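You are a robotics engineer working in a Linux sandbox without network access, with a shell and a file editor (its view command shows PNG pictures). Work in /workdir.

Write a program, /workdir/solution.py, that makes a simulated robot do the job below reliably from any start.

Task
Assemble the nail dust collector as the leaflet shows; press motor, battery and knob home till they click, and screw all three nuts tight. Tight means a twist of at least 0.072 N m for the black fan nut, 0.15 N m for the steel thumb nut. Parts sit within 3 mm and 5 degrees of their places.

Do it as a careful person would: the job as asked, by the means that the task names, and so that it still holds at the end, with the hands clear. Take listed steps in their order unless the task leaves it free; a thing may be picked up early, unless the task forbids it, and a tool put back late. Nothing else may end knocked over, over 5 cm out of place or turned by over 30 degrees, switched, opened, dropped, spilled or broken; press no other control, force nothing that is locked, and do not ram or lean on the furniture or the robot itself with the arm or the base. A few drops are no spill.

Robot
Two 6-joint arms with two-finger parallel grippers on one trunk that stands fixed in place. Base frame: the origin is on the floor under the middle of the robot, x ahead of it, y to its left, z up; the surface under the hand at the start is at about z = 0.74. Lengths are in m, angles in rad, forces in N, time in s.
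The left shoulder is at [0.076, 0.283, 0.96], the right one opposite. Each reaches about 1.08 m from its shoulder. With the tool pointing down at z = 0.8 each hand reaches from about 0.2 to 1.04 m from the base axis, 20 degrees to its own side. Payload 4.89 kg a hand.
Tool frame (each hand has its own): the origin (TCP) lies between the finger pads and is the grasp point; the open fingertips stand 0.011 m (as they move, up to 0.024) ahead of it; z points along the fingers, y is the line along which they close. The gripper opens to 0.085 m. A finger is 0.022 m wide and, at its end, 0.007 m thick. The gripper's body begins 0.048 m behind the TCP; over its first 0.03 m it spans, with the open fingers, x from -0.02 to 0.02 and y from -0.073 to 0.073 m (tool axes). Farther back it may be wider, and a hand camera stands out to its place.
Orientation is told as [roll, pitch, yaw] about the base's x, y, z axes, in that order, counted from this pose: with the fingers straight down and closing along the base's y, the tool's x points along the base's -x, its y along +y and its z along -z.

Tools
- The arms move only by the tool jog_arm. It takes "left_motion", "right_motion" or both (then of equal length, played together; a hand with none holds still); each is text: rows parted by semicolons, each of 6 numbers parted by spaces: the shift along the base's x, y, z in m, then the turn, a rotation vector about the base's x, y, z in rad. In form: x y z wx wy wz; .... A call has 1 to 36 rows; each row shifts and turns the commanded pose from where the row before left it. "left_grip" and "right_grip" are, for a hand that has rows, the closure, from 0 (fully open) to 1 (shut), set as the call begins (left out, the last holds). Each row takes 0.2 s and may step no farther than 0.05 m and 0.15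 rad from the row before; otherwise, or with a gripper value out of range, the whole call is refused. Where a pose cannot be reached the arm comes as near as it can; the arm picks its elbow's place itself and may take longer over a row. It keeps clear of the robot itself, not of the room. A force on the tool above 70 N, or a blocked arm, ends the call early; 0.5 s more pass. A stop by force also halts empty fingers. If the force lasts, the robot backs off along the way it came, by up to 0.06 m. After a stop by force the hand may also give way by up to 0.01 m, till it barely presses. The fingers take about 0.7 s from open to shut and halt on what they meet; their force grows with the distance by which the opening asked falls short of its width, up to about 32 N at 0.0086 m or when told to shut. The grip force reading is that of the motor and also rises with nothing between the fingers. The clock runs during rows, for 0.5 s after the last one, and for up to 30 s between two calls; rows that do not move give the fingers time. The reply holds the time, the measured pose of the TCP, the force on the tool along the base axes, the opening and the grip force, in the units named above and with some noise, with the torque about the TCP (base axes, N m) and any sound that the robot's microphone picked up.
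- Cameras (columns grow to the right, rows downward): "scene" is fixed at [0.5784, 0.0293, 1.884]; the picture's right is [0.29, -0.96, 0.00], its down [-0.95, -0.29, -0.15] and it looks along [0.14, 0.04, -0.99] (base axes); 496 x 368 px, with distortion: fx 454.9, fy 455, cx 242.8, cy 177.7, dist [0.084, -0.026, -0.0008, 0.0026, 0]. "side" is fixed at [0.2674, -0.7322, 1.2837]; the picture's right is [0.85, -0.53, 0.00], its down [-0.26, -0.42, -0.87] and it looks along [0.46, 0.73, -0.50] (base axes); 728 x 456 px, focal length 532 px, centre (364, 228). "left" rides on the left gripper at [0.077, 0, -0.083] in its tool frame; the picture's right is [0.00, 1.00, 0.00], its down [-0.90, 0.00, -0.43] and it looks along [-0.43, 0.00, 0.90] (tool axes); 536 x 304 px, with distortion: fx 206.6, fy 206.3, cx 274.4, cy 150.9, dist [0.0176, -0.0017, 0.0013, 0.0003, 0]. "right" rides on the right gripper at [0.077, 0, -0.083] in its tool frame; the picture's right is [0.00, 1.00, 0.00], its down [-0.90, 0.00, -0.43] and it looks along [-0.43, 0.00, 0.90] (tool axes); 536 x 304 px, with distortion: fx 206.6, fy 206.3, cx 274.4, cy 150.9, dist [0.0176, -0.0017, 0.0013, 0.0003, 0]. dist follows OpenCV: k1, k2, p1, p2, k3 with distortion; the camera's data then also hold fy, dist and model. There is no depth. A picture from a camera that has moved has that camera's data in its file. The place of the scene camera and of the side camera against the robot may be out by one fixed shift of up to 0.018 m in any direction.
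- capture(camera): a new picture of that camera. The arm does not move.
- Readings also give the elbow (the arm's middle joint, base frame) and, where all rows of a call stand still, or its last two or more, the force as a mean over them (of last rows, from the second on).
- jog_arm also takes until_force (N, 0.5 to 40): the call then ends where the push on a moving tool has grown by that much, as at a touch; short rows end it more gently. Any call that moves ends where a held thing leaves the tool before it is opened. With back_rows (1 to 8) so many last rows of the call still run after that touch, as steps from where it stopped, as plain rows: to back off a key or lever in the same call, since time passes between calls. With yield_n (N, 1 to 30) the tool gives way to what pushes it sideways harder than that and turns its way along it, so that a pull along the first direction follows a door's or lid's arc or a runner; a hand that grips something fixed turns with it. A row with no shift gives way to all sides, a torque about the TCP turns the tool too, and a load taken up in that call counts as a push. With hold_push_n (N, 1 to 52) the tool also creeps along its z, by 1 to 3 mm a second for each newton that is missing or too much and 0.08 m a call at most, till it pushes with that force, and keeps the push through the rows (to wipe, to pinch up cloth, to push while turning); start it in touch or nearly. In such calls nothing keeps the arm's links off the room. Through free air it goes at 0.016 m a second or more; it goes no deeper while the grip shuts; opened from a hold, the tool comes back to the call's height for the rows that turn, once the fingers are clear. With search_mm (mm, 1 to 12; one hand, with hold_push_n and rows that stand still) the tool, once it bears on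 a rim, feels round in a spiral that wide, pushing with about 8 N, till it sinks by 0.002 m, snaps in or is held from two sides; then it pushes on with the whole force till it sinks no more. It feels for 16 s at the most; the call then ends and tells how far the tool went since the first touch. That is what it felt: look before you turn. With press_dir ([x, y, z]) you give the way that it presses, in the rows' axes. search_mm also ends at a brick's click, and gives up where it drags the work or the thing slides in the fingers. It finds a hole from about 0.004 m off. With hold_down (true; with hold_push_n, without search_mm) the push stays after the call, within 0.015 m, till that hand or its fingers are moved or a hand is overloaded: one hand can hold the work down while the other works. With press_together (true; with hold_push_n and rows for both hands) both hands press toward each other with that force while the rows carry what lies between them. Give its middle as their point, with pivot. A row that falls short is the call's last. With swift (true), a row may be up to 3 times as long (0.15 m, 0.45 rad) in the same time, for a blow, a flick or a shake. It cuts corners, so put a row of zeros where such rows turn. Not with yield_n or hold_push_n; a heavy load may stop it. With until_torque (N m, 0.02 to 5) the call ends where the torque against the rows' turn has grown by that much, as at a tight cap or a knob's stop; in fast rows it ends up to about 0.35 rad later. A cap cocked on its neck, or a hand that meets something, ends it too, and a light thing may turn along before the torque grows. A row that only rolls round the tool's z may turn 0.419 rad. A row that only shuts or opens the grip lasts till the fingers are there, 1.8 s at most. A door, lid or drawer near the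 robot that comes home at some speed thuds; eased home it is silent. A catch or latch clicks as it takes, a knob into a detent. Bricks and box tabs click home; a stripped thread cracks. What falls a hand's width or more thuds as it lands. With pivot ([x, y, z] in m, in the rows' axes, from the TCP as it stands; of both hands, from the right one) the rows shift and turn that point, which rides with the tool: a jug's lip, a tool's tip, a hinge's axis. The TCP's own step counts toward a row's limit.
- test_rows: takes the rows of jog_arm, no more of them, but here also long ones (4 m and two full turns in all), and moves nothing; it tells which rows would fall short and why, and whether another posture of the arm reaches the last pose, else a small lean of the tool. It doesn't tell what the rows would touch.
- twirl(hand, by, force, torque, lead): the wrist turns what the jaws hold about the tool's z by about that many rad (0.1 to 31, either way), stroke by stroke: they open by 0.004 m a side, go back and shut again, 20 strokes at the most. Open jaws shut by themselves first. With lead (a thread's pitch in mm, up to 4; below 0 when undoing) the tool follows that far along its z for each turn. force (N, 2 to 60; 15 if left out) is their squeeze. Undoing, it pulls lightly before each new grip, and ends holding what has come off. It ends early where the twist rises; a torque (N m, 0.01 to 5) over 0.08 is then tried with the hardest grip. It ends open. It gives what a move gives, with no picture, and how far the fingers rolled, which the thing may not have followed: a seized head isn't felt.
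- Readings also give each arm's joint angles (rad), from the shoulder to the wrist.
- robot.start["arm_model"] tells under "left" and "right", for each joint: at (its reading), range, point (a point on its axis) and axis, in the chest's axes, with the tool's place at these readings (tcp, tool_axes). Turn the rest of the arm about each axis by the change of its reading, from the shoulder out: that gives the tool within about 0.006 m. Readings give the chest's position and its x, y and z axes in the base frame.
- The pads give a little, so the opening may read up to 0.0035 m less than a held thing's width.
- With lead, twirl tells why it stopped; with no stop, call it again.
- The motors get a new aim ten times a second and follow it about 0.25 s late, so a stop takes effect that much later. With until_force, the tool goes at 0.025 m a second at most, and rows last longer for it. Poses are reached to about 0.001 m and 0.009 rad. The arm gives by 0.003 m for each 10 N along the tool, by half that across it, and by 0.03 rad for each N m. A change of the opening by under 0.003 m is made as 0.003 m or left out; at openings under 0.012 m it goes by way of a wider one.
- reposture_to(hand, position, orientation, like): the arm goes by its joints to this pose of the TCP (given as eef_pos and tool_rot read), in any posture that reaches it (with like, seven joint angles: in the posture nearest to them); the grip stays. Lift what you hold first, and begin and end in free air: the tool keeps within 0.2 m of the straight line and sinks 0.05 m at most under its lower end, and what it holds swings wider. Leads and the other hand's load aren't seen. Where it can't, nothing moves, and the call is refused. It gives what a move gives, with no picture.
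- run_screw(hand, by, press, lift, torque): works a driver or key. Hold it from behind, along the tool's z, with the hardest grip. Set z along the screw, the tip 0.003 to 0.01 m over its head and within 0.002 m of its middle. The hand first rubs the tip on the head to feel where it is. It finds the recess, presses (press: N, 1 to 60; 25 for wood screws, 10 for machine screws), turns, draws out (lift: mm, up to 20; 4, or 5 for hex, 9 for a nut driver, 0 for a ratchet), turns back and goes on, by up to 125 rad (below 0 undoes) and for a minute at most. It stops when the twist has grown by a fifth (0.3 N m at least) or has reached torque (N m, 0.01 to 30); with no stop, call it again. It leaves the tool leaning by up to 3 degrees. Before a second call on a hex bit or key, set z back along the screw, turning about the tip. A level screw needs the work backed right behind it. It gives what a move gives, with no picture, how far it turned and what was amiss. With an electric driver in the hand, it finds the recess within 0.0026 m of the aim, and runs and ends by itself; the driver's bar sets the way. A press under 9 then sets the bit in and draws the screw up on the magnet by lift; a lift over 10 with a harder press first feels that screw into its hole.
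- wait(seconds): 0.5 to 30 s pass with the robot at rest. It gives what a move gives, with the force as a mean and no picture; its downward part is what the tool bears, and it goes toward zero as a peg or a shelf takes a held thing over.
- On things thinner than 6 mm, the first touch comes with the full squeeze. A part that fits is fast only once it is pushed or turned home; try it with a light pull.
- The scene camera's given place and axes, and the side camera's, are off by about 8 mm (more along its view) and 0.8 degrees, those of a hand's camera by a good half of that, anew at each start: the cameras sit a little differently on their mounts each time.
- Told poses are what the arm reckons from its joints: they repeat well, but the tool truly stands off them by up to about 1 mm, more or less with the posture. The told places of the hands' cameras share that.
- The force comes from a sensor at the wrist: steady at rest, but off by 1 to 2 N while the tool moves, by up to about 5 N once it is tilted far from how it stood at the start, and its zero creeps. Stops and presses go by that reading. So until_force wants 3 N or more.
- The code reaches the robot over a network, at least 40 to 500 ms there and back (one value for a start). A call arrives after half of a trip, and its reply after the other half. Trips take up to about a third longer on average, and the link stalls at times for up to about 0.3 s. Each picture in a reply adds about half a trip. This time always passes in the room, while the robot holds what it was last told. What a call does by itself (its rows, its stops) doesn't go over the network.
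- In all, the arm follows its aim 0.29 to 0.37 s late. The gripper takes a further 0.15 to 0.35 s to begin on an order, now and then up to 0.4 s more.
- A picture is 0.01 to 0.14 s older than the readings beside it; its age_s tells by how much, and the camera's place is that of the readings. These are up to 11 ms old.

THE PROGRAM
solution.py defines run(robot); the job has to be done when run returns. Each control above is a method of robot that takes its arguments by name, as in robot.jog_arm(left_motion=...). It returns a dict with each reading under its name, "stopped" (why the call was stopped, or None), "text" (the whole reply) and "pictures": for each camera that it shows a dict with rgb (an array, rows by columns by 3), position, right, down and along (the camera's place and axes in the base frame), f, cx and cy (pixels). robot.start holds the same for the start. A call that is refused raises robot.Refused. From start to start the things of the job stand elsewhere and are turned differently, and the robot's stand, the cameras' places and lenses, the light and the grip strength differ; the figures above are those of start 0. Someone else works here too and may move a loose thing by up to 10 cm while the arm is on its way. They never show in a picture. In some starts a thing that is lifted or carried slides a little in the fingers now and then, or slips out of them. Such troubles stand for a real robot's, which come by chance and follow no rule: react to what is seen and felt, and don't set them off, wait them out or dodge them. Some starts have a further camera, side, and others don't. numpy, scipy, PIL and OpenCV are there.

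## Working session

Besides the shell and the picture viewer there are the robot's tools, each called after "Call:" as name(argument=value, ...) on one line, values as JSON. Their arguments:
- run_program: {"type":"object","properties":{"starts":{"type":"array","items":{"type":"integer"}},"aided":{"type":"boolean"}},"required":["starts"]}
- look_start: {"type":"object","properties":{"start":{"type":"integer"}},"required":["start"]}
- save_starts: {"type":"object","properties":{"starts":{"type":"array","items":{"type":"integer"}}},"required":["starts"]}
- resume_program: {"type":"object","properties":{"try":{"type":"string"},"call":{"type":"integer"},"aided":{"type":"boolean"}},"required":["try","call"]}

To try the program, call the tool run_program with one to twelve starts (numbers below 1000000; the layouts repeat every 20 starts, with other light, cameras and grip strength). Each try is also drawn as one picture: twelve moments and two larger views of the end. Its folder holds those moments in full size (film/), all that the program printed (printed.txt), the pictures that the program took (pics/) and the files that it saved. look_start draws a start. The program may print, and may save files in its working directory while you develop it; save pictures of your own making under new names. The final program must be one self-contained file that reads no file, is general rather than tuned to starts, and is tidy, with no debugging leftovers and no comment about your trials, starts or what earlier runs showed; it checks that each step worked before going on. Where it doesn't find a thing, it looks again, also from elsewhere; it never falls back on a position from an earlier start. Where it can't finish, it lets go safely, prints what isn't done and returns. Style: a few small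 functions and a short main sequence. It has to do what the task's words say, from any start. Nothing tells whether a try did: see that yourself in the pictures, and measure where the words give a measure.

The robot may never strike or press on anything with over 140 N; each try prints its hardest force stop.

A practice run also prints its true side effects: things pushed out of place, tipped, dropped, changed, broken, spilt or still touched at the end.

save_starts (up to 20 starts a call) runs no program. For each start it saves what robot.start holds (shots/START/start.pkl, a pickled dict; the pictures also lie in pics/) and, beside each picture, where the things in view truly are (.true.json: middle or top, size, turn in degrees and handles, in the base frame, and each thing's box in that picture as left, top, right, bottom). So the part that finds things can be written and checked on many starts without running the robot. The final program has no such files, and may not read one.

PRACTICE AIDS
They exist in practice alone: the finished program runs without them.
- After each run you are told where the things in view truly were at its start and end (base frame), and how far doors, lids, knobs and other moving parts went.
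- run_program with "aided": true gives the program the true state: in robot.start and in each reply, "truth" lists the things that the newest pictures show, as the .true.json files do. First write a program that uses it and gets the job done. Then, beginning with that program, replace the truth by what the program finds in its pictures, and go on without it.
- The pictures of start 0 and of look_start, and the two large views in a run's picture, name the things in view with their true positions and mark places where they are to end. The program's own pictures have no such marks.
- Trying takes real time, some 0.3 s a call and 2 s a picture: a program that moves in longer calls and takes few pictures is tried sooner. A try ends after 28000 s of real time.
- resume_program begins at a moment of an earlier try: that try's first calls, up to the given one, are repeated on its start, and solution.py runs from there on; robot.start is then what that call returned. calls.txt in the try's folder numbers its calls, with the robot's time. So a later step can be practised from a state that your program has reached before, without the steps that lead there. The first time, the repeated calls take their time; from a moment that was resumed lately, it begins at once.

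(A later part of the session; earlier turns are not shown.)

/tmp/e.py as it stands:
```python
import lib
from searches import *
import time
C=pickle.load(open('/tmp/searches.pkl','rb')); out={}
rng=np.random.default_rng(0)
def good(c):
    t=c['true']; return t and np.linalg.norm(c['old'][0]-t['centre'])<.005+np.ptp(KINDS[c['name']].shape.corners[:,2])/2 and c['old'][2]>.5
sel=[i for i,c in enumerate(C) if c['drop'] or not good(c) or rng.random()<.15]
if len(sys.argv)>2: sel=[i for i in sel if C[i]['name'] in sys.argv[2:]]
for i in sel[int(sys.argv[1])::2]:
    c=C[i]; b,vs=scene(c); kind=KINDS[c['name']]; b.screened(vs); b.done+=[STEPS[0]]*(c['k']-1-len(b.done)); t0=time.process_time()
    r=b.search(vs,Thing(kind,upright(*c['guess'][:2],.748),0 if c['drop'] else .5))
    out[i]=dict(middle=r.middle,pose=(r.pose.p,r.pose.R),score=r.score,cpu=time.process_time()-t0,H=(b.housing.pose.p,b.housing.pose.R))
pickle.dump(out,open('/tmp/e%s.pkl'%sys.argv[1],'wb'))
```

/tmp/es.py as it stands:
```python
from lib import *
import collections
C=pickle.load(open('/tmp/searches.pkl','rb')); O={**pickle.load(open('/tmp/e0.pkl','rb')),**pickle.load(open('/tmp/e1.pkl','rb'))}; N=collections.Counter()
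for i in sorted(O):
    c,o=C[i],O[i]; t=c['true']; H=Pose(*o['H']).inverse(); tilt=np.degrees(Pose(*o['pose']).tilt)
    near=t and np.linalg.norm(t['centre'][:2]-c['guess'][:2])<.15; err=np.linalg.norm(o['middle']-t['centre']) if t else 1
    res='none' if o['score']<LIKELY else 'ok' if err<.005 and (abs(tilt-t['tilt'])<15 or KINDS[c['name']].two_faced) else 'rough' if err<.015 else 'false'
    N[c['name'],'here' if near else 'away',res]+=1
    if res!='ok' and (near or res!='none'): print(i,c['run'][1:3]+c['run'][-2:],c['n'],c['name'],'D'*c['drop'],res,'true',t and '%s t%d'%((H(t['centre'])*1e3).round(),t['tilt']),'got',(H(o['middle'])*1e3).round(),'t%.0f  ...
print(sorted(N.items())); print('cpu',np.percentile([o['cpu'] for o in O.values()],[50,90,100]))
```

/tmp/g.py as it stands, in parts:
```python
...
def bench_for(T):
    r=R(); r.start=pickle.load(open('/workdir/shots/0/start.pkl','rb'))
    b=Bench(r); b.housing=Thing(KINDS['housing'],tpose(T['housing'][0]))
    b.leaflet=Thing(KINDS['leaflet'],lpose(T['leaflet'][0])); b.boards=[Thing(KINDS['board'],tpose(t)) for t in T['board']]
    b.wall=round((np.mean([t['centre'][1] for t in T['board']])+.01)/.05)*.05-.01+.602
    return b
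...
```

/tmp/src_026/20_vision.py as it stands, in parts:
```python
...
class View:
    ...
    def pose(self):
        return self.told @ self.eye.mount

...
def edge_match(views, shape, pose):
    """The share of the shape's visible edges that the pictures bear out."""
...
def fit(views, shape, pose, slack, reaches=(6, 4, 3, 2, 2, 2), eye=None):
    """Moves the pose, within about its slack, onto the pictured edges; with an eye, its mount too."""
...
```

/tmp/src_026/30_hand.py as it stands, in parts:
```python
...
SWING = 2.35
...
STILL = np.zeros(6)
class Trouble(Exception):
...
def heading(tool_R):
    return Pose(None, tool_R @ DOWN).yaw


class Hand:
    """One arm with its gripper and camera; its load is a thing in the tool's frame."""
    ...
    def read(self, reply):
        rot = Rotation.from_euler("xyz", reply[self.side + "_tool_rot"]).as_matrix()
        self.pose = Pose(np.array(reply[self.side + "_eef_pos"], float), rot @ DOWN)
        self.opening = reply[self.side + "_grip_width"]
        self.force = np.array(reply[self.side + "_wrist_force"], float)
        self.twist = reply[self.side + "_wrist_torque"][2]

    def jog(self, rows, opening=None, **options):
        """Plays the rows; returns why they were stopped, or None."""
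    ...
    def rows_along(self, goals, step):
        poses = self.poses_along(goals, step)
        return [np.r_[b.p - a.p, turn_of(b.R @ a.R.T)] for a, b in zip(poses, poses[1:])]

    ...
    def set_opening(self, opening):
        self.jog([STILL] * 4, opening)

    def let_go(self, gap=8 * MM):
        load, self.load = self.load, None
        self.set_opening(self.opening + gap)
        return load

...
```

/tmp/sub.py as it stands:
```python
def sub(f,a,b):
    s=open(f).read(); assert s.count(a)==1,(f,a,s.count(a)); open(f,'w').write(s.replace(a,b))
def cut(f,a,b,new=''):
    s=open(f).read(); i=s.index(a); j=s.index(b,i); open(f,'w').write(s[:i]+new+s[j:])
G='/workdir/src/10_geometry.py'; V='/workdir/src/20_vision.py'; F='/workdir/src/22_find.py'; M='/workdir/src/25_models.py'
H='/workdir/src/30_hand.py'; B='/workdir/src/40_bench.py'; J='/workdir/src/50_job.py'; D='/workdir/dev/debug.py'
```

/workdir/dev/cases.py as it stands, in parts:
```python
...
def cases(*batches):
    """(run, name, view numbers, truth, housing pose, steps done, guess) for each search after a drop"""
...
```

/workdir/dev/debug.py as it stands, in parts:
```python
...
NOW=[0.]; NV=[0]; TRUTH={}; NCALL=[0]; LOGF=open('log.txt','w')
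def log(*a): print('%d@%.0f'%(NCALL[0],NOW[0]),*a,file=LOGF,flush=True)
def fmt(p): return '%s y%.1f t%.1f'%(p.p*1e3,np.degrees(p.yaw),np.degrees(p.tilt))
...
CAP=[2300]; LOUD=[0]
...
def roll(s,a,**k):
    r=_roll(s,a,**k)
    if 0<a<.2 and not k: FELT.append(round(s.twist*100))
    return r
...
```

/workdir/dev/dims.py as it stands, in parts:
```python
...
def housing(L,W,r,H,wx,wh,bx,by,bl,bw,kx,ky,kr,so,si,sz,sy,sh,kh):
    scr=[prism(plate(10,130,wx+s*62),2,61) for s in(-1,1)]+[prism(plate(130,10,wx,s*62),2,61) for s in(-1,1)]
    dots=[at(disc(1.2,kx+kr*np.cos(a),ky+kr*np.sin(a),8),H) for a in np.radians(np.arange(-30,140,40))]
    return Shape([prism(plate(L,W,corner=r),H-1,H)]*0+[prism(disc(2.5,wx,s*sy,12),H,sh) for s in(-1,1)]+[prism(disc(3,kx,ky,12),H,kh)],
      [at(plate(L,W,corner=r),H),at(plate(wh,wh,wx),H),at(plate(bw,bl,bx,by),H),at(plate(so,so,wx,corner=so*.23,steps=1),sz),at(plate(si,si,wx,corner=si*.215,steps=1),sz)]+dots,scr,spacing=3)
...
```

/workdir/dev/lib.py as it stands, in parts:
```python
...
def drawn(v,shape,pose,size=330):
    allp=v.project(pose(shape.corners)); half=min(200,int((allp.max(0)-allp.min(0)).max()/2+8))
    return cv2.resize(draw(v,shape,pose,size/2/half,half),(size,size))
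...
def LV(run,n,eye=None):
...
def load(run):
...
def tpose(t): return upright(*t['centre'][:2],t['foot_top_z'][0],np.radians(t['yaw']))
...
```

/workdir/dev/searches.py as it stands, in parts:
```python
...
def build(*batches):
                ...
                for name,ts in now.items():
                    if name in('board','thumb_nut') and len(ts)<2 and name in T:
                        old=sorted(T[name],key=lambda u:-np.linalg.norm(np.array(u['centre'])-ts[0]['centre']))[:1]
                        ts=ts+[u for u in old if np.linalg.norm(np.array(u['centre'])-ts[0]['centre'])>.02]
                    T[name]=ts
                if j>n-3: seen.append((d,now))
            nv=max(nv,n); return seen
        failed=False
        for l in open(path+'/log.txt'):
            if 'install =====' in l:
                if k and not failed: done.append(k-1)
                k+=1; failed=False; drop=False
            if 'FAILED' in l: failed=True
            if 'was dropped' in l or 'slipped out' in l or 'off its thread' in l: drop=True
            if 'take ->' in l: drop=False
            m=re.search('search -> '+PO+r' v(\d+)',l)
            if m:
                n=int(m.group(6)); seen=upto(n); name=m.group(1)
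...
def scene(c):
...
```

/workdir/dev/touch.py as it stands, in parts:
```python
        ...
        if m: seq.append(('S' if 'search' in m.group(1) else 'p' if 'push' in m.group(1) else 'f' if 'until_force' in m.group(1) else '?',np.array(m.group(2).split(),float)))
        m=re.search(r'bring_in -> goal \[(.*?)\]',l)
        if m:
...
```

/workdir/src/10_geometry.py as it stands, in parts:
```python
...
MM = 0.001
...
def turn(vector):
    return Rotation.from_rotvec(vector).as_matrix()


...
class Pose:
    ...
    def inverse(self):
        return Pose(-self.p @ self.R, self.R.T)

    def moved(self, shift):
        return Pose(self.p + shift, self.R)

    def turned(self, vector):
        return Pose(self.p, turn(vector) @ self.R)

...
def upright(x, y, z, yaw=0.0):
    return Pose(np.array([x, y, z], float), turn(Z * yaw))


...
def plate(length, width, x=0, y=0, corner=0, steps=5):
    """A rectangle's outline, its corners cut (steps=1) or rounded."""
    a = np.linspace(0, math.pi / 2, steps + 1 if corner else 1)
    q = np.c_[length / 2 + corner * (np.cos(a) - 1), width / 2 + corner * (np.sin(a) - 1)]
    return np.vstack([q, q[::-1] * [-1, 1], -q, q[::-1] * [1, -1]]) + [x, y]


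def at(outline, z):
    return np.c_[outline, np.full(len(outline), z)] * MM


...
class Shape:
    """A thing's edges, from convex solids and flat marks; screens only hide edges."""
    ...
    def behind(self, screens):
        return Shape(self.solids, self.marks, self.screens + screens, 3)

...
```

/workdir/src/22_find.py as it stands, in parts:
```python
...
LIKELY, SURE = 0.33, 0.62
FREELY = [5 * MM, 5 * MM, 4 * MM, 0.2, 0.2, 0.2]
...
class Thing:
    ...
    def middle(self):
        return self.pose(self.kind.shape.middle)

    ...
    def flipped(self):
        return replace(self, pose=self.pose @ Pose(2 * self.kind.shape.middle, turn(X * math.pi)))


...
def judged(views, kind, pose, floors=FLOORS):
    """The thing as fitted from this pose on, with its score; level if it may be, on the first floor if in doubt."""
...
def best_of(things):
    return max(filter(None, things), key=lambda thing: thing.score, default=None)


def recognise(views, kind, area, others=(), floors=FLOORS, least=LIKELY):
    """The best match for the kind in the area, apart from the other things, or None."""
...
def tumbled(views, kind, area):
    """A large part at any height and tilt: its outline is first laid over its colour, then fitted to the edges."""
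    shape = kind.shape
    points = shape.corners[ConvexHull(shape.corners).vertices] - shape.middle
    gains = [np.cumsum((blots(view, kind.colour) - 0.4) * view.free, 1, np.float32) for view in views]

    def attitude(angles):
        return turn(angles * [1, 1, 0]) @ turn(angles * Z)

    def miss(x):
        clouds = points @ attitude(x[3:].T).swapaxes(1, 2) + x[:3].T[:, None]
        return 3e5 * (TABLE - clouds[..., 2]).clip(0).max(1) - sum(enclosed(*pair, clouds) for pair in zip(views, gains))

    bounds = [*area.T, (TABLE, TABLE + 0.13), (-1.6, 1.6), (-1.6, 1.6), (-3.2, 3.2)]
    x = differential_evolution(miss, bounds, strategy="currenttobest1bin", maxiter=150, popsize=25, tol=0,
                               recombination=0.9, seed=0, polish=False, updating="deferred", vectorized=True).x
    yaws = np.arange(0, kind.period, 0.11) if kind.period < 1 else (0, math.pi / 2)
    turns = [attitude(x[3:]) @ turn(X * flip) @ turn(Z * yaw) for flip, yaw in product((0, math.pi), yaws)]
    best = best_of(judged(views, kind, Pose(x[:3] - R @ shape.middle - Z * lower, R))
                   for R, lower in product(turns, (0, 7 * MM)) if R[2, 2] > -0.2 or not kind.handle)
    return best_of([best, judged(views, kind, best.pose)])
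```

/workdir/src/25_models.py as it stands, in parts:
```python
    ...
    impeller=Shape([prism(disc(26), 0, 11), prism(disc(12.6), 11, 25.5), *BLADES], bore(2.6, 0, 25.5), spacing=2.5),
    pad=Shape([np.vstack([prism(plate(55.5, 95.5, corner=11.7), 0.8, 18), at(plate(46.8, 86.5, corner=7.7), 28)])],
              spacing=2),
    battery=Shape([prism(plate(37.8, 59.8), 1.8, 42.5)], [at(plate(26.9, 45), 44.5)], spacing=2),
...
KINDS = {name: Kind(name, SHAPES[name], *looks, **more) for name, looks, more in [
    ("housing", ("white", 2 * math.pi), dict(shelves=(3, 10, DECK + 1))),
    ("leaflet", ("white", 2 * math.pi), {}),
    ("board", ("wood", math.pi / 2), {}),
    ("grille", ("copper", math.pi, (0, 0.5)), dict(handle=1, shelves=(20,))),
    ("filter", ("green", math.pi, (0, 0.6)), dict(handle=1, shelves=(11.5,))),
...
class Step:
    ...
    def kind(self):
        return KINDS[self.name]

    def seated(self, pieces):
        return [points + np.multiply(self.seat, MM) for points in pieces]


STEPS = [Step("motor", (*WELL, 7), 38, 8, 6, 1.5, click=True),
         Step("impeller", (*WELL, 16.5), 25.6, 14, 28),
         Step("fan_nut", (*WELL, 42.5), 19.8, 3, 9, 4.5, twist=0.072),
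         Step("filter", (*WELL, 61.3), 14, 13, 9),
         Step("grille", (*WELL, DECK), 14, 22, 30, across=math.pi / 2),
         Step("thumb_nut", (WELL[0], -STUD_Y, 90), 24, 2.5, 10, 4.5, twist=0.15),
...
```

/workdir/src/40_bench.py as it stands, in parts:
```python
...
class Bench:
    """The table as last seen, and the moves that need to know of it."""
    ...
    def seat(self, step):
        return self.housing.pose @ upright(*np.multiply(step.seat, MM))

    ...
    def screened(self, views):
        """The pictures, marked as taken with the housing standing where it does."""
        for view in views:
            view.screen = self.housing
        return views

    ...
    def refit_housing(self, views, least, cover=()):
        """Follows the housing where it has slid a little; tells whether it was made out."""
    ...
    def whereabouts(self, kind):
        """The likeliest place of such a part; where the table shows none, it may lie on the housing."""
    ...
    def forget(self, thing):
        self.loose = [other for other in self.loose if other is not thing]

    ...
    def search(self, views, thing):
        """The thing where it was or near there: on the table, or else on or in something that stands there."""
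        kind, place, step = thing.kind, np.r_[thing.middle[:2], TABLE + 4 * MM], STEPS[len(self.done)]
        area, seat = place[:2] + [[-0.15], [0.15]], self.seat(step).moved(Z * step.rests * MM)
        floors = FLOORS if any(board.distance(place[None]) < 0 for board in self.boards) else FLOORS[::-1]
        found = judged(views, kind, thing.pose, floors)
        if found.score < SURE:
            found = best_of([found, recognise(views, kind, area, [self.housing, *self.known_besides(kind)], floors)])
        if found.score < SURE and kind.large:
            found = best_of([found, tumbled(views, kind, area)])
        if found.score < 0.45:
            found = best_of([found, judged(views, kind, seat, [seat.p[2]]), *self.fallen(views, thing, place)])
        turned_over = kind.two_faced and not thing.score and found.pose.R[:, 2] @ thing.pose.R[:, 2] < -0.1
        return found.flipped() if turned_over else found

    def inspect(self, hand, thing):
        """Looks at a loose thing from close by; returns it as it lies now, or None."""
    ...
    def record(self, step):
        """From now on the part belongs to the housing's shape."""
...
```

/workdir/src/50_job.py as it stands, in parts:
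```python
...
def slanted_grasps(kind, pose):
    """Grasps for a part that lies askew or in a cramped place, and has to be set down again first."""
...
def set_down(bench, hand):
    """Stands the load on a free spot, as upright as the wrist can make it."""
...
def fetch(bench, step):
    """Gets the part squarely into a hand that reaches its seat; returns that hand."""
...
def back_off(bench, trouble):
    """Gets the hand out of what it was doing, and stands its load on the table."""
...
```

View /workdir/v/a.png

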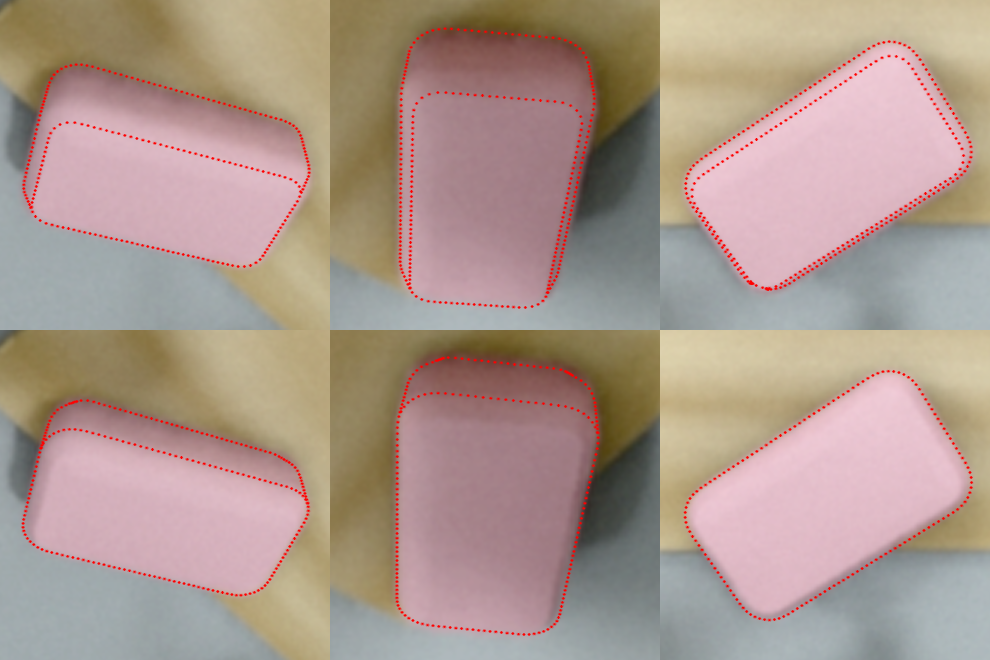

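```bash
cd /workdir; cat > /tmp/a.py <<'E'
from searches import *
C=pickle.load(open('/tmp/searches.pkl','rb')); ims=[]; k=KINDS['pad']; n=0
for i,c in enumerate(C):
    if c['name']!='pad' or not c['true']: continue
    b,vs=scene(c); b.screened(vs); t=c['true']; over=t['tilt']>90
    P=tpose(t); best=[]
    ups=[judged(vs,k,upright(*P.p[:2],P.p[2],P.yaw+a)) for a in (0,math.pi/2)]; up=best_of(ups)
    if over or up.score<.35:
        up=best_of([up,recognise(vs,k,P.p[:2]+[[-.1],[.1]],[b.housing])])
    dn=best_of(judged(vs,k,up.flipped().pose.moved(Z*z*MM)) for z in (0,-5,5)); dn=best_of([dn,judged(vs,k,dn.pose)])
    print(c['run'][-2:],'t%d'%t['tilt'],'up %.2f t%.0f z%.0f'%(up.score,np.degrees(up.pose.tilt),(up.middle[2]-t['centre'][2])*1e3),'dn %.2f z%.0f'%(dn.score,(dn.middle[2]-t['centre'][2])*1e3),'ratio %.2f'%(dn.score/up.score),flush=True)
    if over and n%8==0 and len(ims)<6: ims+=[drawn(v,k.shape,dn.pose,330) for v in vs]
    n+=over
cv2.imwrite('/workdir/v/a.png',np.vstack([np.hstack(ims[:3]),np.hstack(ims[3:])]))
E
OMP_NUM_THREADS=1 ./py /tmp/a.py | paste - - 
```

```text
75 t9 up 0.55 t10 z-0 dn 0.44 z-5 ratio 0.80	76 t0 up 0.56 t0 z0 dn 0.49 z-5 ratio 0.88
78 t0 up 0.61 t0 z0 dn 0.41 z-5 ratio 0.67	79 t10 up 0.46 t12 z0 dn 0.38 z-4 ratio 0.83
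80 t0 up 0.48 t0 z0 dn 0.38 z-7 ratio 0.78	81 t0 up 0.46 t0 z0 dn 0.45 z-7 ratio 0.98
82 t0 up 0.51 t0 z0 dn 0.42 z-5 ratio 0.83	83 t0 up 0.72 t0 z0 dn 0.50 z-5 ratio 0.69
84 t0 up 0.49 t0 z0 dn 0.35 z-6 ratio 0.72	86 t9 up 0.52 t9 z0 dn 0.47 z-6 ratio 0.91
64 t0 up 0.59 t0 z0 dn 0.40 z-7 ratio 0.67	64 t0 up 0.63 t0 z0 dn 0.55 z-6 ratio 0.87
81 t0 up 0.66 t0 z0 dn 0.45 z-5 ratio 0.69	81 t0 up 0.56 t0 z0 dn 0.52 z-7 ratio 0.92
81 t0 up 0.64 t0 z0 dn 0.44 z-5 ratio 0.70	85 t9 up 0.54 t9 z1 dn 0.50 z-5 ratio 0.92
85 t0 up 0.56 t0 z0 dn 0.46 z-5 ratio 0.82	90 t10 up 0.51 t11 z-0 dn 0.42 z-6 ratio 0.81
90 t0 up 0.48 t0 z0 dn 0.50 z-6 ratio 1.04	90 t0 up 0.46 t0 z0 dn 0.49 z-5 ratio 1.04
90 t0 up 0.50 t0 z0 dn 0.53 z-7 ratio 1.04	90 t180 up 0.39 t0 z0 dn 0.77 z1 ratio 1.96
90 t180 up 0.40 t11 z9 dn 0.41 z4 ratio 1.02	90 t180 up 0.44 t5 z10 dn 0.79 z1 ratio 1.81
90 t180 up 0.47 t18 z8 dn 0.33 z11 ratio 0.71	90 t180 up 0.46 t15 z8 dn 0.38 z2 ratio 0.84
90 t180 up 0.47 t0 z8 dn 0.71 z1 ratio 1.49	91 t0 up 0.54 t0 z0 dn 0.36 z-5 ratio 0.66
91 t180 up 0.50 t2 z11 dn 0.73 z1 ratio 1.46	91 t180 up 0.39 t9 z-2 dn 0.46 z-1 ratio 1.17
91 t180 up 0.41 t10 z7 dn 0.49 z6 ratio 1.20	91 t180 up 0.51 t0 z8 dn 0.72 z1 ratio 1.42
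91 t180 up 0.42 t5 z9 dn 0.75 z1 ratio 1.79	91 t180 up 0.42 t5 z10 dn 0.77 z1 ratio 1.84
91 t180 up 0.44 t16 z8 dn 0.41 z1 ratio 0.93	91 t180 up 0.51 t0 z8 dn 0.69 z1 ratio 1.34
91 t180 up 0.39 t9 z11 dn 0.38 z4 ratio 0.97	91 t180 up 0.41 t3 z7 dn 0.76 z1 ratio 1.86
92 t13 up 0.35 t0 z1 dn 0.36 z-5 ratio 1.02	92 t0 up 0.49 t0 z0 dn 0.51 z-5 ratio 1.04
92 t0 up 0.55 t0 z0 dn 0.58 z-8 ratio 1.07	92 t180 up 0.41 t15 z8 dn 0.36 z2 ratio 0.87
92 t180 up 0.44 t0 z8 dn 0.64 z2 ratio 1.46	92 t180 up 0.42 t0 z8 dn 0.63 z2 ratio 1.51
92 t180 up 0.43 t0 z8 dn 0.64 z2 ratio 1.49	92 t180 up 0.41 t14 z8 dn 0.37 z2 ratio 0.89
92 t180 up 0.45 t0 z8 dn 0.69 z2 ratio 1.52	92 t180 up 0.43 t0 z8 dn 0.62 z2 ratio 1.45
92 t180 up 0.43 t0 z8 dn 0.64 z2 ratio 1.49	93 t12 up 0.57 t12 z-0 dn 0.47 z-6 ratio 0.81
93 t0 up 0.67 t0 z0 dn 0.57 z-7 ratio 0.85	94 t0 up 0.48 t0 z0 dn 0.36 z-5 ratio 0.76
94 t0 up 0.42 t1 z-1 dn 0.38 z-6 ratio 0.91	
```

View /workdir/v/a.png

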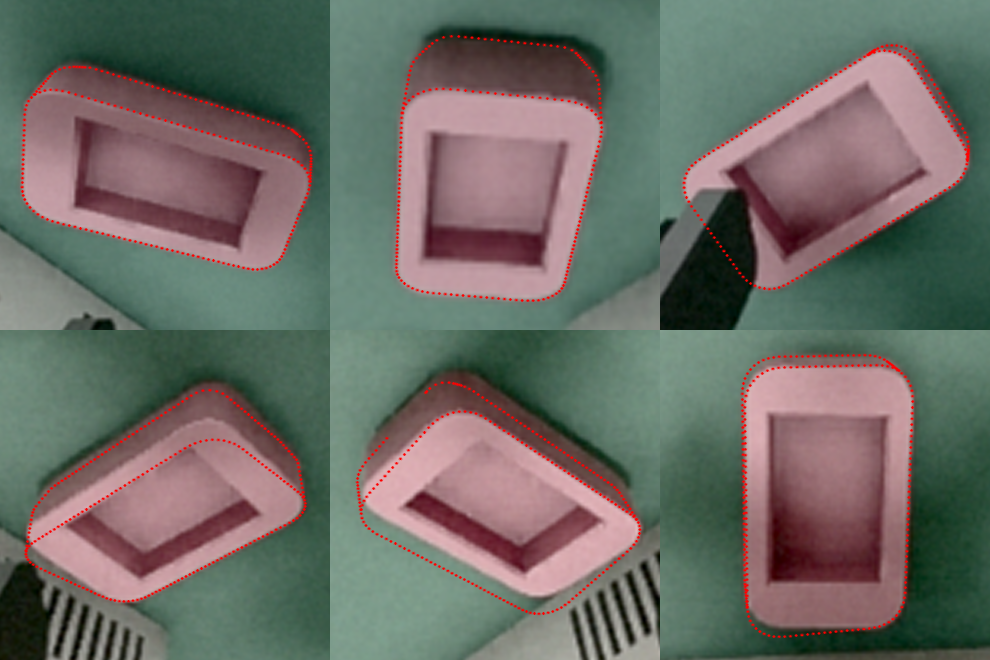

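```bash
cd /workdir; cat > /tmp/a.py <<'E'
from searches import *
C=pickle.load(open('/tmp/searches.pkl','rb')); k=KINDS['pad']; cases=[]
for i,c in enumerate(C):
    if c['name']!='pad' or not c['true'] or c['true']['tilt']<90: continue
    b,vs=scene(c); t=c['true']
    if len(cases)>=6 or i%2: continue
    tb=tumbled(vs,k,np.array(t['centre'][:2])+[[-.1],[.1]])
    print(fmt(tb.pose),tb.score,flush=True)
    if tb.score>.6: cases.append((vs,tb.pose))
for axis,rng in ((0,np.arange(36,44,.6)),(1,np.arange(57,66,.6))):
    for s in rng:
        S=Shape([],[at(plate(*((s,61) if axis==0 else (39,s))),0.8)[::-1]],k.shape.solids)
        print(axis,'%.1f'%s,'%.2f'%np.mean([edge_match(vs,S,p) for vs,p in cases]),end='; ')
    print()
E
OMP_NUM_THREADS=1 ./py /tmp/a.py
```

```text
[451.7 -51.3 769.4] y-158.6 t178.4 0.7739455265294709
[379.6  24.  769.4] y33.2 t178.1 0.7882708618370825
[464.4   2.4 769.4] y21.9 t179.3 0.7278372803747194
[ 624.3 -226.3  777.7] y86.5 t179.6 0.7329300942645213
[438.4  -2.2 769.3] y30.7 t179.4 0.7133003841128679
[343.4 -24.3 769.6] y87.8 t179.3 0.7529834587827191
0 36.0 0.38; 0 36.6 0.40; 0 37.2 0.44; 0 37.8 0.50; 0 38.4 0.56; 0 39.0 0.59; 0 39.6 0.58; 0 40.2 0.54; 0 40.8 0.48; 0 41.4 0.41; 0 42.0 0.35; 0 42.6 0.31; 0 43.2 0.28; 0 43.8 0.26; 
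1 57.0 0.45; 1 57.6 0.46; 1 58.2 0.49; 1 58.8 0.52; 1 59.4 0.55; 1 60.0 0.58; 1 60.6 0.59; 1 61.2 0.58; 1 61.8 0.57; 1 62.4 0.53; 1 63.0 0.50; 1 63.6 0.46; 1 64.2 0.43; 1 64.8 0.40; 1 65.4 0.38; 
```

```bash
cd /workdir; cat > /tmp/ed.py <<'E'
exec(open('/tmp/sub.py').read())
sub(M,"""at(plate(46.8, 86.5, corner=7.7), 28)])],
              spacing=2),""","""at(plate(46.8, 86.5, corner=7.7), 28)])],
              [at(plate(39.2, 60.6), 0.7)[::-1]], spacing=2),""")
sub(B,"""        if found.score < 0.45:
            found = best_of([found, judged(views, kind, seat""","""        if found.score < (SURE if kind.large else 0.45):
            found = best_of([found, judged(views, kind, seat""")
E
python3 /tmp/ed.py; sed -i 's/^if len(sys.argv)>2: sel=.*/if len(sys.argv)>2: sel=[i for i in (range(len(C)) if os.environ.get("ALL") else sel) if C[i]["name"] in sys.argv[2:]]/' /tmp/e.py; export OMP_NUM_THREADS=1 OPENBLAS_NUM_THREADS=1;  time (ALL=1 ./py /tmp/e.py 0 pad & ALL=1 ./py /tmp/e.py 1 pad; wait); ./py /tmp/es.py | cut -c1-250; ./py - <<'E'
from lib import *
C=pickle.load(open('/tmp/searches.pkl','rb')); O={**pickle.load(open('/tmp/e0.pkl','rb')),**pickle.load(open('/tmp/e1.pkl','rb'))}
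for i in sorted(O): print('t%d/%.0f %.2f;'%(C[i]['true']['tilt'],np.degrees(Pose(*O[i]['pose']).tilt),O[i]['score']),end=' ')
E
```

```text
[(('pad', 'here', 'ok'), 53)]
cpu [15.5 17.3 25.7]
t9/10 0.55; t0/0 0.56; t0/0 0.61; t10/12 0.46; t0/0 0.48; t0/3 0.46; t0/0 0.51; t0/0 0.72; t0/0 0.49; t9/8 0.52; t0/0 0.59; t0/0 0.63; t0/0 0.66; t0/0 0.57; t0/0 0.64; t9/9 0.55; t0/0 0.56; t10/11 0.51; t0/0 0.48; t0/0 0.47; t0/0 0.51; t180/178 0.73; t180/178 0.70; t180/178 0.75; t180/178 0.74; t180/178 0.66; t180/178 0.68; t0/0 0.54; t180/179 0.75; t180/179 0.71; t180/179 0.66; t180/179 0.68; t180/180 0.71; t180/179 0.74; t180/180 0.66; t180/178 0.65; t180/179 0.70; t180/179 0.72; t13/13 0.53; t0/0 0.49; t0/0 0.55; t180/179 0.60; t180/179 0.60; t180/179 0.61; t180/179 0.61; t180/179 0.60; t180/179 0.62; t180/179 0.60; t180/179 0.61; t12/12 0.57; t0/0 0.68; t0/0 0.48; t0/0 0.46; 
real	7m21.834s
user	14m3.358s
sys	0m1.048s
```

```bash
cd /workdir; cat > /tmp/a.py <<'E'
from searches import *
C=pickle.load(open('/tmp/searches.pkl','rb'))
for i in (440,445,641):
    c=C[i]; b,vs=scene(c); kind=KINDS[c['name']]; b.screened(vs); b.done+=[STEPS[0]]*(c['k']-1-len(b.done))
    r=b.search(vs,Thing(kind,upright(*c['guess'][:2],.748),0)); print(i,c['true']['centre'],r.middle*1e3,fmt(r.pose),r.score,b.housing.kind.shelves,flush=True)
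E
cat > /tmp/b.py <<'E'
from searches import *
for path in sorted(glob.glob('/workdir/runs/025_*')+glob.glob('/workdir/runs/026_*')):
    run=os.path.basename(path); k=0; L=open(path+'/log.txt').read().split('\n'); out=[]; H=None
    for i,l in enumerate(L):
        if 'install =====' in l: k+=1
        m=re.search(r'refit_housing -> True \[([-\d. ]+)\] y(\S+)',l)
        if m: H=upright(*np.array(m.group(1).split(),float)*MM,np.radians(float(m.group(2))))
        if 'bring_in ->' in l and k in (2,4,5,9):
            m=[re.search(r'refit_housing.* v(\d+)',x) for x in L[i+1:i+4]]; m=[x for x in m if x]
            if not m: continue
            n=int(m[0].group(1)); a=LV(run,n-1); vs=[a,LV(run,n,a.eye)]
            class R: start=pickle.load(open('/workdir/shots/0/start.pkl','rb'))
            b=Bench(R); b.housing=Thing(KINDS['housing'],H)
            for s in STEPS[:k-1]: b.record(s)
            s=STEPS[k-1]; shape=s.kind.shape; cov=s.seated(shape.solids); ok=b.refit_housing(vs,.42,cov); S=b.housing.kind.shape.behind(cov); seat=b.seat(s)
            p=max((fit(vs,shape,seat.turned(Z*y),FREELY) for y in (np.arange(0,.78,.15) if k==2 else [0])),key=lambda p:edge_match(vs,shape,p)); off=seat.inverse()@p
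            out.append('%s %d %.2f %.2f d%.1f off%.1f'%(s.name[:3],ok,*[edge_match([v],S,b.housing.pose) for v in vs],np.linalg.norm(b.housing.pose.p-H.p)*1e3,np.linalg.norm(off.p[:2])*1e3))
    print(run[1:3]+run[-2:],' | '.join(out),flush=True)
E
export OMP_NUM_THREADS=1 OPENBLAS_NUM_THREADS=1; ./py /tmp/a.py & ./py /tmp/b.py > /tmp/b.out; wait; cat /tmp/b.out
```

```text
440 [0.633, -0.07, 0.828] [652.1 -68.9 827.5] [652.1 -68.9 811. ] y91.7 t0.0 0.5396315493956214 (71, 72.8)
445 [0.633, -0.07, 0.828] [657.1 -68.8 827.5] [657.1 -68.8 811. ] y92.0 t0.0 0.5481642697977857 (71, 72.8)
641 [0.69, 0.022, 0.787] [692.5  19.2 781.4] [685.7  20.9 771.1] y-74.2 t34.2 0.2998819681369557 (3, 10, 71)
2575 imp 1 0.62 0.72 d0.2 off0.6 | fil 1 0.61 0.73 d0.1 off0.5 | gri 1 0.72 0.71 d0.0 off1.2 | pad 1 0.54 0.65 d0.2 off0.8
2576 imp 1 0.59 0.75 d0.1 off0.4 | fil 1 0.60 0.81 d0.2 off0.5 | gri 1 0.79 0.83 d0.3 off0.2 | pad 1 0.57 0.71 d0.2 off0.4
2577 imp 1 0.72 0.80 d0.2 off0.3 | fil 1 0.74 0.66 d0.3 off0.4 | gri 1 0.78 0.63 d0.3 off0.8
2578 imp 1 0.74 0.80 d0.3 off0.4 | fil 1 0.66 0.83 d0.4 off0.6 | gri 1 0.76 0.73 d0.4 off0.7 | pad 1 0.51 0.60 d0.3 off0.4
2579 imp 1 0.62 0.83 d0.3 off0.4 | fil 1 0.65 0.83 d0.0 off0.6 | gri 1 0.71 0.69 d0.4 off0.6 | pad 1 0.42 0.54 d0.5 off0.6
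2580 imp 1 0.71 0.76 d0.4 off0.2 | fil 1 0.67 0.67 d0.3 off0.7 | gri 1 0.70 0.65 d0.2 off0.7 | pad 1 0.41 0.41 d0.2 off0.5
2581 imp 1 0.71 0.76 d0.1 off0.8 | fil 1 0.65 0.72 d0.2 off1.2 | gri 1 0.76 0.73 d0.3 off0.5 | pad 1 0.34 0.63 d0.6 off0.8
2582 imp 1 0.73 0.83 d0.1 off0.5 | fil 1 0.67 0.88 d0.5 off0.4 | gri 1 0.80 0.75 d0.0 off0.6 | pad 1 0.56 0.65 d0.2 off0.4
2583 imp 1 0.65 0.79 d0.1 off0.3 | fil 1 0.62 0.83 d1.7 off0.7 | gri 1 0.81 0.79 d0.3 off0.5 | pad 1 0.69 0.69 d0.3 off0.7
2584 imp 1 0.63 0.75 d0.4 off0.1 | fil 1 0.60 0.73 d0.3 off0.7 | gri 1 0.73 0.74 d0.2 off0.5 | pad 1 0.53 0.62 d0.3 off1.2
2585 imp 1 0.64 0.64 d0.5 off0.4
2586 imp 1 0.64 0.79 d0.1 off0.1 | fil 1 0.62 0.82 d0.3 off0.3 | gri 1 0.74 0.77 d0.1 off0.1 | pad 1 0.59 0.51 d0.3 off0.4
2664 imp 1 0.68 0.85 d0.1 off0.7 | fil 1 0.71 0.89 d0.2 off0.1 | gri 1 0.78 0.80 d0.4 off0.4 | pad 1 0.60 0.59 d0.2 off0.3
2677 imp 1 0.68 0.76 d0.5 off0.6 | fil 1 0.67 0.68 d0.1 off0.8 | gri 1 0.81 0.53 d0.3 off1.1
2681 imp 1 0.71 0.77 d0.3 off0.1 | fil 1 0.65 0.69 d0.4 off0.4 | gri 1 0.71 0.56 d0.3 off0.9 | pad 1 0.55 0.66 d0.3 off0.6
2685 imp 1 0.55 0.63 d0.4 off0.4 | fil 1 0.47 0.55 d0.4 off0.3 | gri 1 0.72 0.56 d0.4 off1.0 | pad 1 0.54 0.66 d0.5 off0.7
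2687 imp 1 0.70 0.86 d0.1 off0.2 | fil 1 0.68 0.87 d0.2 off0.5
2688 imp 1 0.66 0.79 d0.2 off0.2 | fil 1 0.70 0.86 d0.1 off0.7
2689 
2690 imp 1 0.68 0.81 d0.1 off0.0 | fil 1 0.66 0.85 d0.2 off0.4 | gri 1 0.75 0.75 d0.2 off0.4
2691 imp 1 0.59 0.75 d0.3 off0.2 | fil 1 0.65 0.82 d0.3 off0.5 | gri 1 0.77 0.73 d0.4 off0.9
2692 imp 1 0.62 0.77 d0.2 off0.3 | fil 1 0.58 0.79 d0.0 off0.5 | gri 1 0.75 0.65 d0.1 off0.5
2693 imp 1 0.71 0.83 d0.2 off0.3 | fil 1 0.66 0.85 d0.1 off0.3 | gri 1 0.75 0.71 d0.2 off0.8 | pad 1 0.55 0.67 d0.2 off0.6
2694 imp 1 0.69 0.86 d0.2 off0.3 | fil 1 0.60 0.77 d0.4 off0.6 | gri 1 0.74 0.75 d0.3 off0.8 | pad 1 0.50 0.56 d0.6 off0.4
```

```bash
cd /workdir; cat > /tmp/ed.py <<'E'
exec(open('/tmp/sub.py').read())
cut(F,"    best = best_of(judged(views, kind, Pose(x[:3]","XXXX" if 0 else "    return best_of([best, judged(views, kind, best.pose)])",'''    pose = best_of(judged(views, kind, Pose(x[:3] - R @ shape.middle - Z * lower, R))
                   for R, lower in product(turns, (0, 7 * MM))).pose
    if kind.handle and pose.R[2, 2] < -0.2:    # its bare underside fits the outline of the top just as well
        pose = pose @ Pose(Z * kind.shelves[0] * MM, turn(X * math.pi))
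''')
sub(F,"    return best_of([best, judged(views, kind, best.pose)])","    return judged(views, kind, pose)")
sub(B,"if found.score < (SURE if kind.large else 0.45):","if found.score < 0.45:")
E
python3 /tmp/ed.py; tail -14 src/22_find.py;  export OMP_NUM_THREADS=1 OPENBLAS_NUM_THREADS=1;  time (./py /tmp/e.py 0 grille filter impeller & ./py /tmp/e.py 1 grille filter impeller; wait); ./py /tmp/es.py | cut -c1-350
```

```text
    def miss(x):
        clouds = points @ attitude(x[3:].T).swapaxes(1, 2) + x[:3].T[:, None]
        return 3e5 * (TABLE - clouds[..., 2]).clip(0).max(1) - sum(enclosed(*pair, clouds) for pair in zip(views, gains))

    bounds = [*area.T, (TABLE, TABLE + 0.13), (-1.6, 1.6), (-1.6, 1.6), (-3.2, 3.2)]
    x = differential_evolution(miss, bounds, strategy="currenttobest1bin", maxiter=150, popsize=25, tol=0,
                               recombination=0.9, seed=0, polish=False, updating="deferred", vectorized=True).x
    yaws = np.arange(0, kind.period, 0.11) if kind.period < 1 else (0, math.pi / 2)
    turns = [attitude(x[3:]) @ turn(X * flip) @ turn(Z * yaw) for flip, yaw in product((0, math.pi), yaws)]
    pose = best_of(judged(views, kind, Pose(x[:3] - R @ shape.middle - Z * lower, R))
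                   for R, lower in product(turns, (0, 7 * MM))).pose
    if kind.handle and pose.R[2, 2] < -0.2:    # its bare underside fits the outline of the top just as well
        pose = pose @ Pose(Z * kind.shelves[0] * MM, turn(X * math.pi))
    return judged(views, kind, pose)
440 2688 122 grille D false true [58.  6. 88.] t1 got [57. 25. 87.] t0 s0.54 look [57.  4. 81.]
445 2688 157 grille D false true [58.  5. 88.] t1 got [58. 29. 87.] t0 s0.55 look [58.  6. 80.]
473 2689 63 impeller D rough true [-239.   71.   21.] t180 got [-239.   71.   34.] t0 s0.45 look [-107.   30.   80.]
474 2689 66 impeller D rough true [-240.   70.   21.] t180 got [-240.   70.   35.] t0 s0.46 look [-240.   71.   15.]
475 2689 72 impeller D rough true [-240.   72.   21.] t180 got [-239.   72.   35.] t1 s0.46 look [-239.   72.   15.]
476 2689 77 impeller D rough true [-239.   70.   21.] t180 got [-239.   71.   35.] t0 s0.46 look [-240.   71.   14.]
481 2689 120 impeller D rough true [-240.   70.   21.] t180 got [-240.   70.   34.] t0 s0.48 look [-240.   70.   15.]
482 2689 126 impeller D rough true [-240.   72.   21.] t180 got [-239.   72.   34.] t0 s0.47 look [-239.   71.   15.]
641 2693 64 impeller D none true [-44.  16.  47.] t35 got [-42.  18.  41.] t34 s0.30 look [-42.  -0.  81.]
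[(('filter', 'away', 'none'), 4), (('filter', 'away', 'ok'), 2), (('filter', 'here', 'ok'), 30), (('grille', 'here', 'false'), 2), (('grille', 'here', 'ok'), 40), (('impeller', 'away', 'none'), 4), (('impeller', 'here', 'none'), 1), (('impeller', 'here', 'ok'), 19), (('impeller', 'here', 'rough'), 6)]
cpu [ 2.4 26.1 55. ]
real	8m25.951s
user	15m50.559s
sys	0m23.704s
```

```bash
cd /workdir; cat > dev/drops2.py <<'E'


# ================= development: chosen mishaps, to practise mending them
import sys
RNG=np.random.default_rng(); MODE=[None]; LOW=0.5
_travel=Bench.travel
def travel(b,hand,goal,opening=None):
    if hand.load and MODE[0]=='drop' and sys._getframe(1).f_code.co_name=='bring_in':
        MODE[0]=None; _go=Hand.go
        def go(s,*goals,step=.04,opening=None):
            if len(goals)<2: return _go(s,*goals,step=step,opening=opening)
            Hand.go=_go; rows=hand.rows_along(goals,step); k=int(len(rows)*RNG.uniform(LOW,1.0))
            for i in range(0,k,36): hand.jog(rows[i:min(k,i+36)])
            load,hand.load=hand.load,None
            hand.jog((rows[k:k+2]+[STILL]*3),hand.opening+RNG.uniform(3,6)*MM); hand.set_opening(hand.opening+10*MM)
            log('DROP',load.kind.name,'%d/%d'%(k,len(rows)),'over',b.housing.pose.inverse()((hand.pose@load.pose).p)*1e3)
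            raise Trouble('the %s was dropped'%load.kind.name,Thing(load.kind,hand.pose@load.pose))
        Hand.go=go
        try: return _travel(b,hand,goal,opening)
        finally: Hand.go=_go
    return _travel(b,hand,goal,opening)
Bench.travel=travel
_screw=screw
def screw(hand,step,tool):
    if MODE[0]=='thread':
        MODE[0]=None
        if RNG.random()<.6: hand.roll(heading(hand.aim.R)+SWING,until_torque=0.08,hold_push_n=10,yield_n=2)
        load=hand.let_go(16*MM); log('DROP',load.kind.name,'0/0 over',np.zeros(3))
        raise Trouble('the %s was dropped'%load.kind.name,Thing(load.kind,hand.pose@load.pose))
    return _screw(hand,step,tool)
def overturn(b,step):
    hand=fetch(b,step); set_down(b,hand); t=b.inspect(hand,b.whereabouts(step.kind))
    g=min((g for g in slanted_grasps(step.kind,t.pose) if g.tool.R[2,2]>-.67 and g.tool.R[2,0]>0 and g.width<.06),key=lambda g:g.price+abs(heading(g.tool.R)))
    b.travel(hand,g.tool.moved(-g.tool.R[:,2]*.045),.072); hand.go(g.tool,step=.004); hand.set_opening(0)
    hand.load=Thing(step.kind,hand.pose.inverse()@t.pose); b.forget(t); global righting; r=righting; righting=lambda k,l:-.95
    try: set_down(b,hand)
    finally: righting=r
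    log('DROP',step.name,'0/0 over',np.zeros(3))
_install=install
def install(b,step):
    n=len(b.done); t0=NOW[0]; CAP[0]=t0+(600 if step.name=='pad' else 450)
    if t0>2400: return
    MODE[0]={2:'thread',3:'drop',4:'drop',5:'thread',6:'drop'}.get(n)
    try:
        if step.name=='pad': overturn(b,step)
        _install(b,step); print('%s ok %.0f'%(step.name,NOW[0]-t0),end='; ')
    except (Trouble,Cap,RuntimeError) as e:
        print('%s FAILED %s'%(step.name,e)); log('FAILED',step.name); CAP[0]=1e9; b.done.append(step)
        try: back_off(b,Trouble('giving up'))
        except Trouble: pass
    CAP[0]=1e9
E
./mk dev/debug.py dev/drops2.py; python3 -c "
import sys; sys.path.insert(0,'.'); import solution" ; rm -f log.txt; python3 -m pyflakes src/*.py 2>/dev/null | head -0
```

```text
(no output)
```

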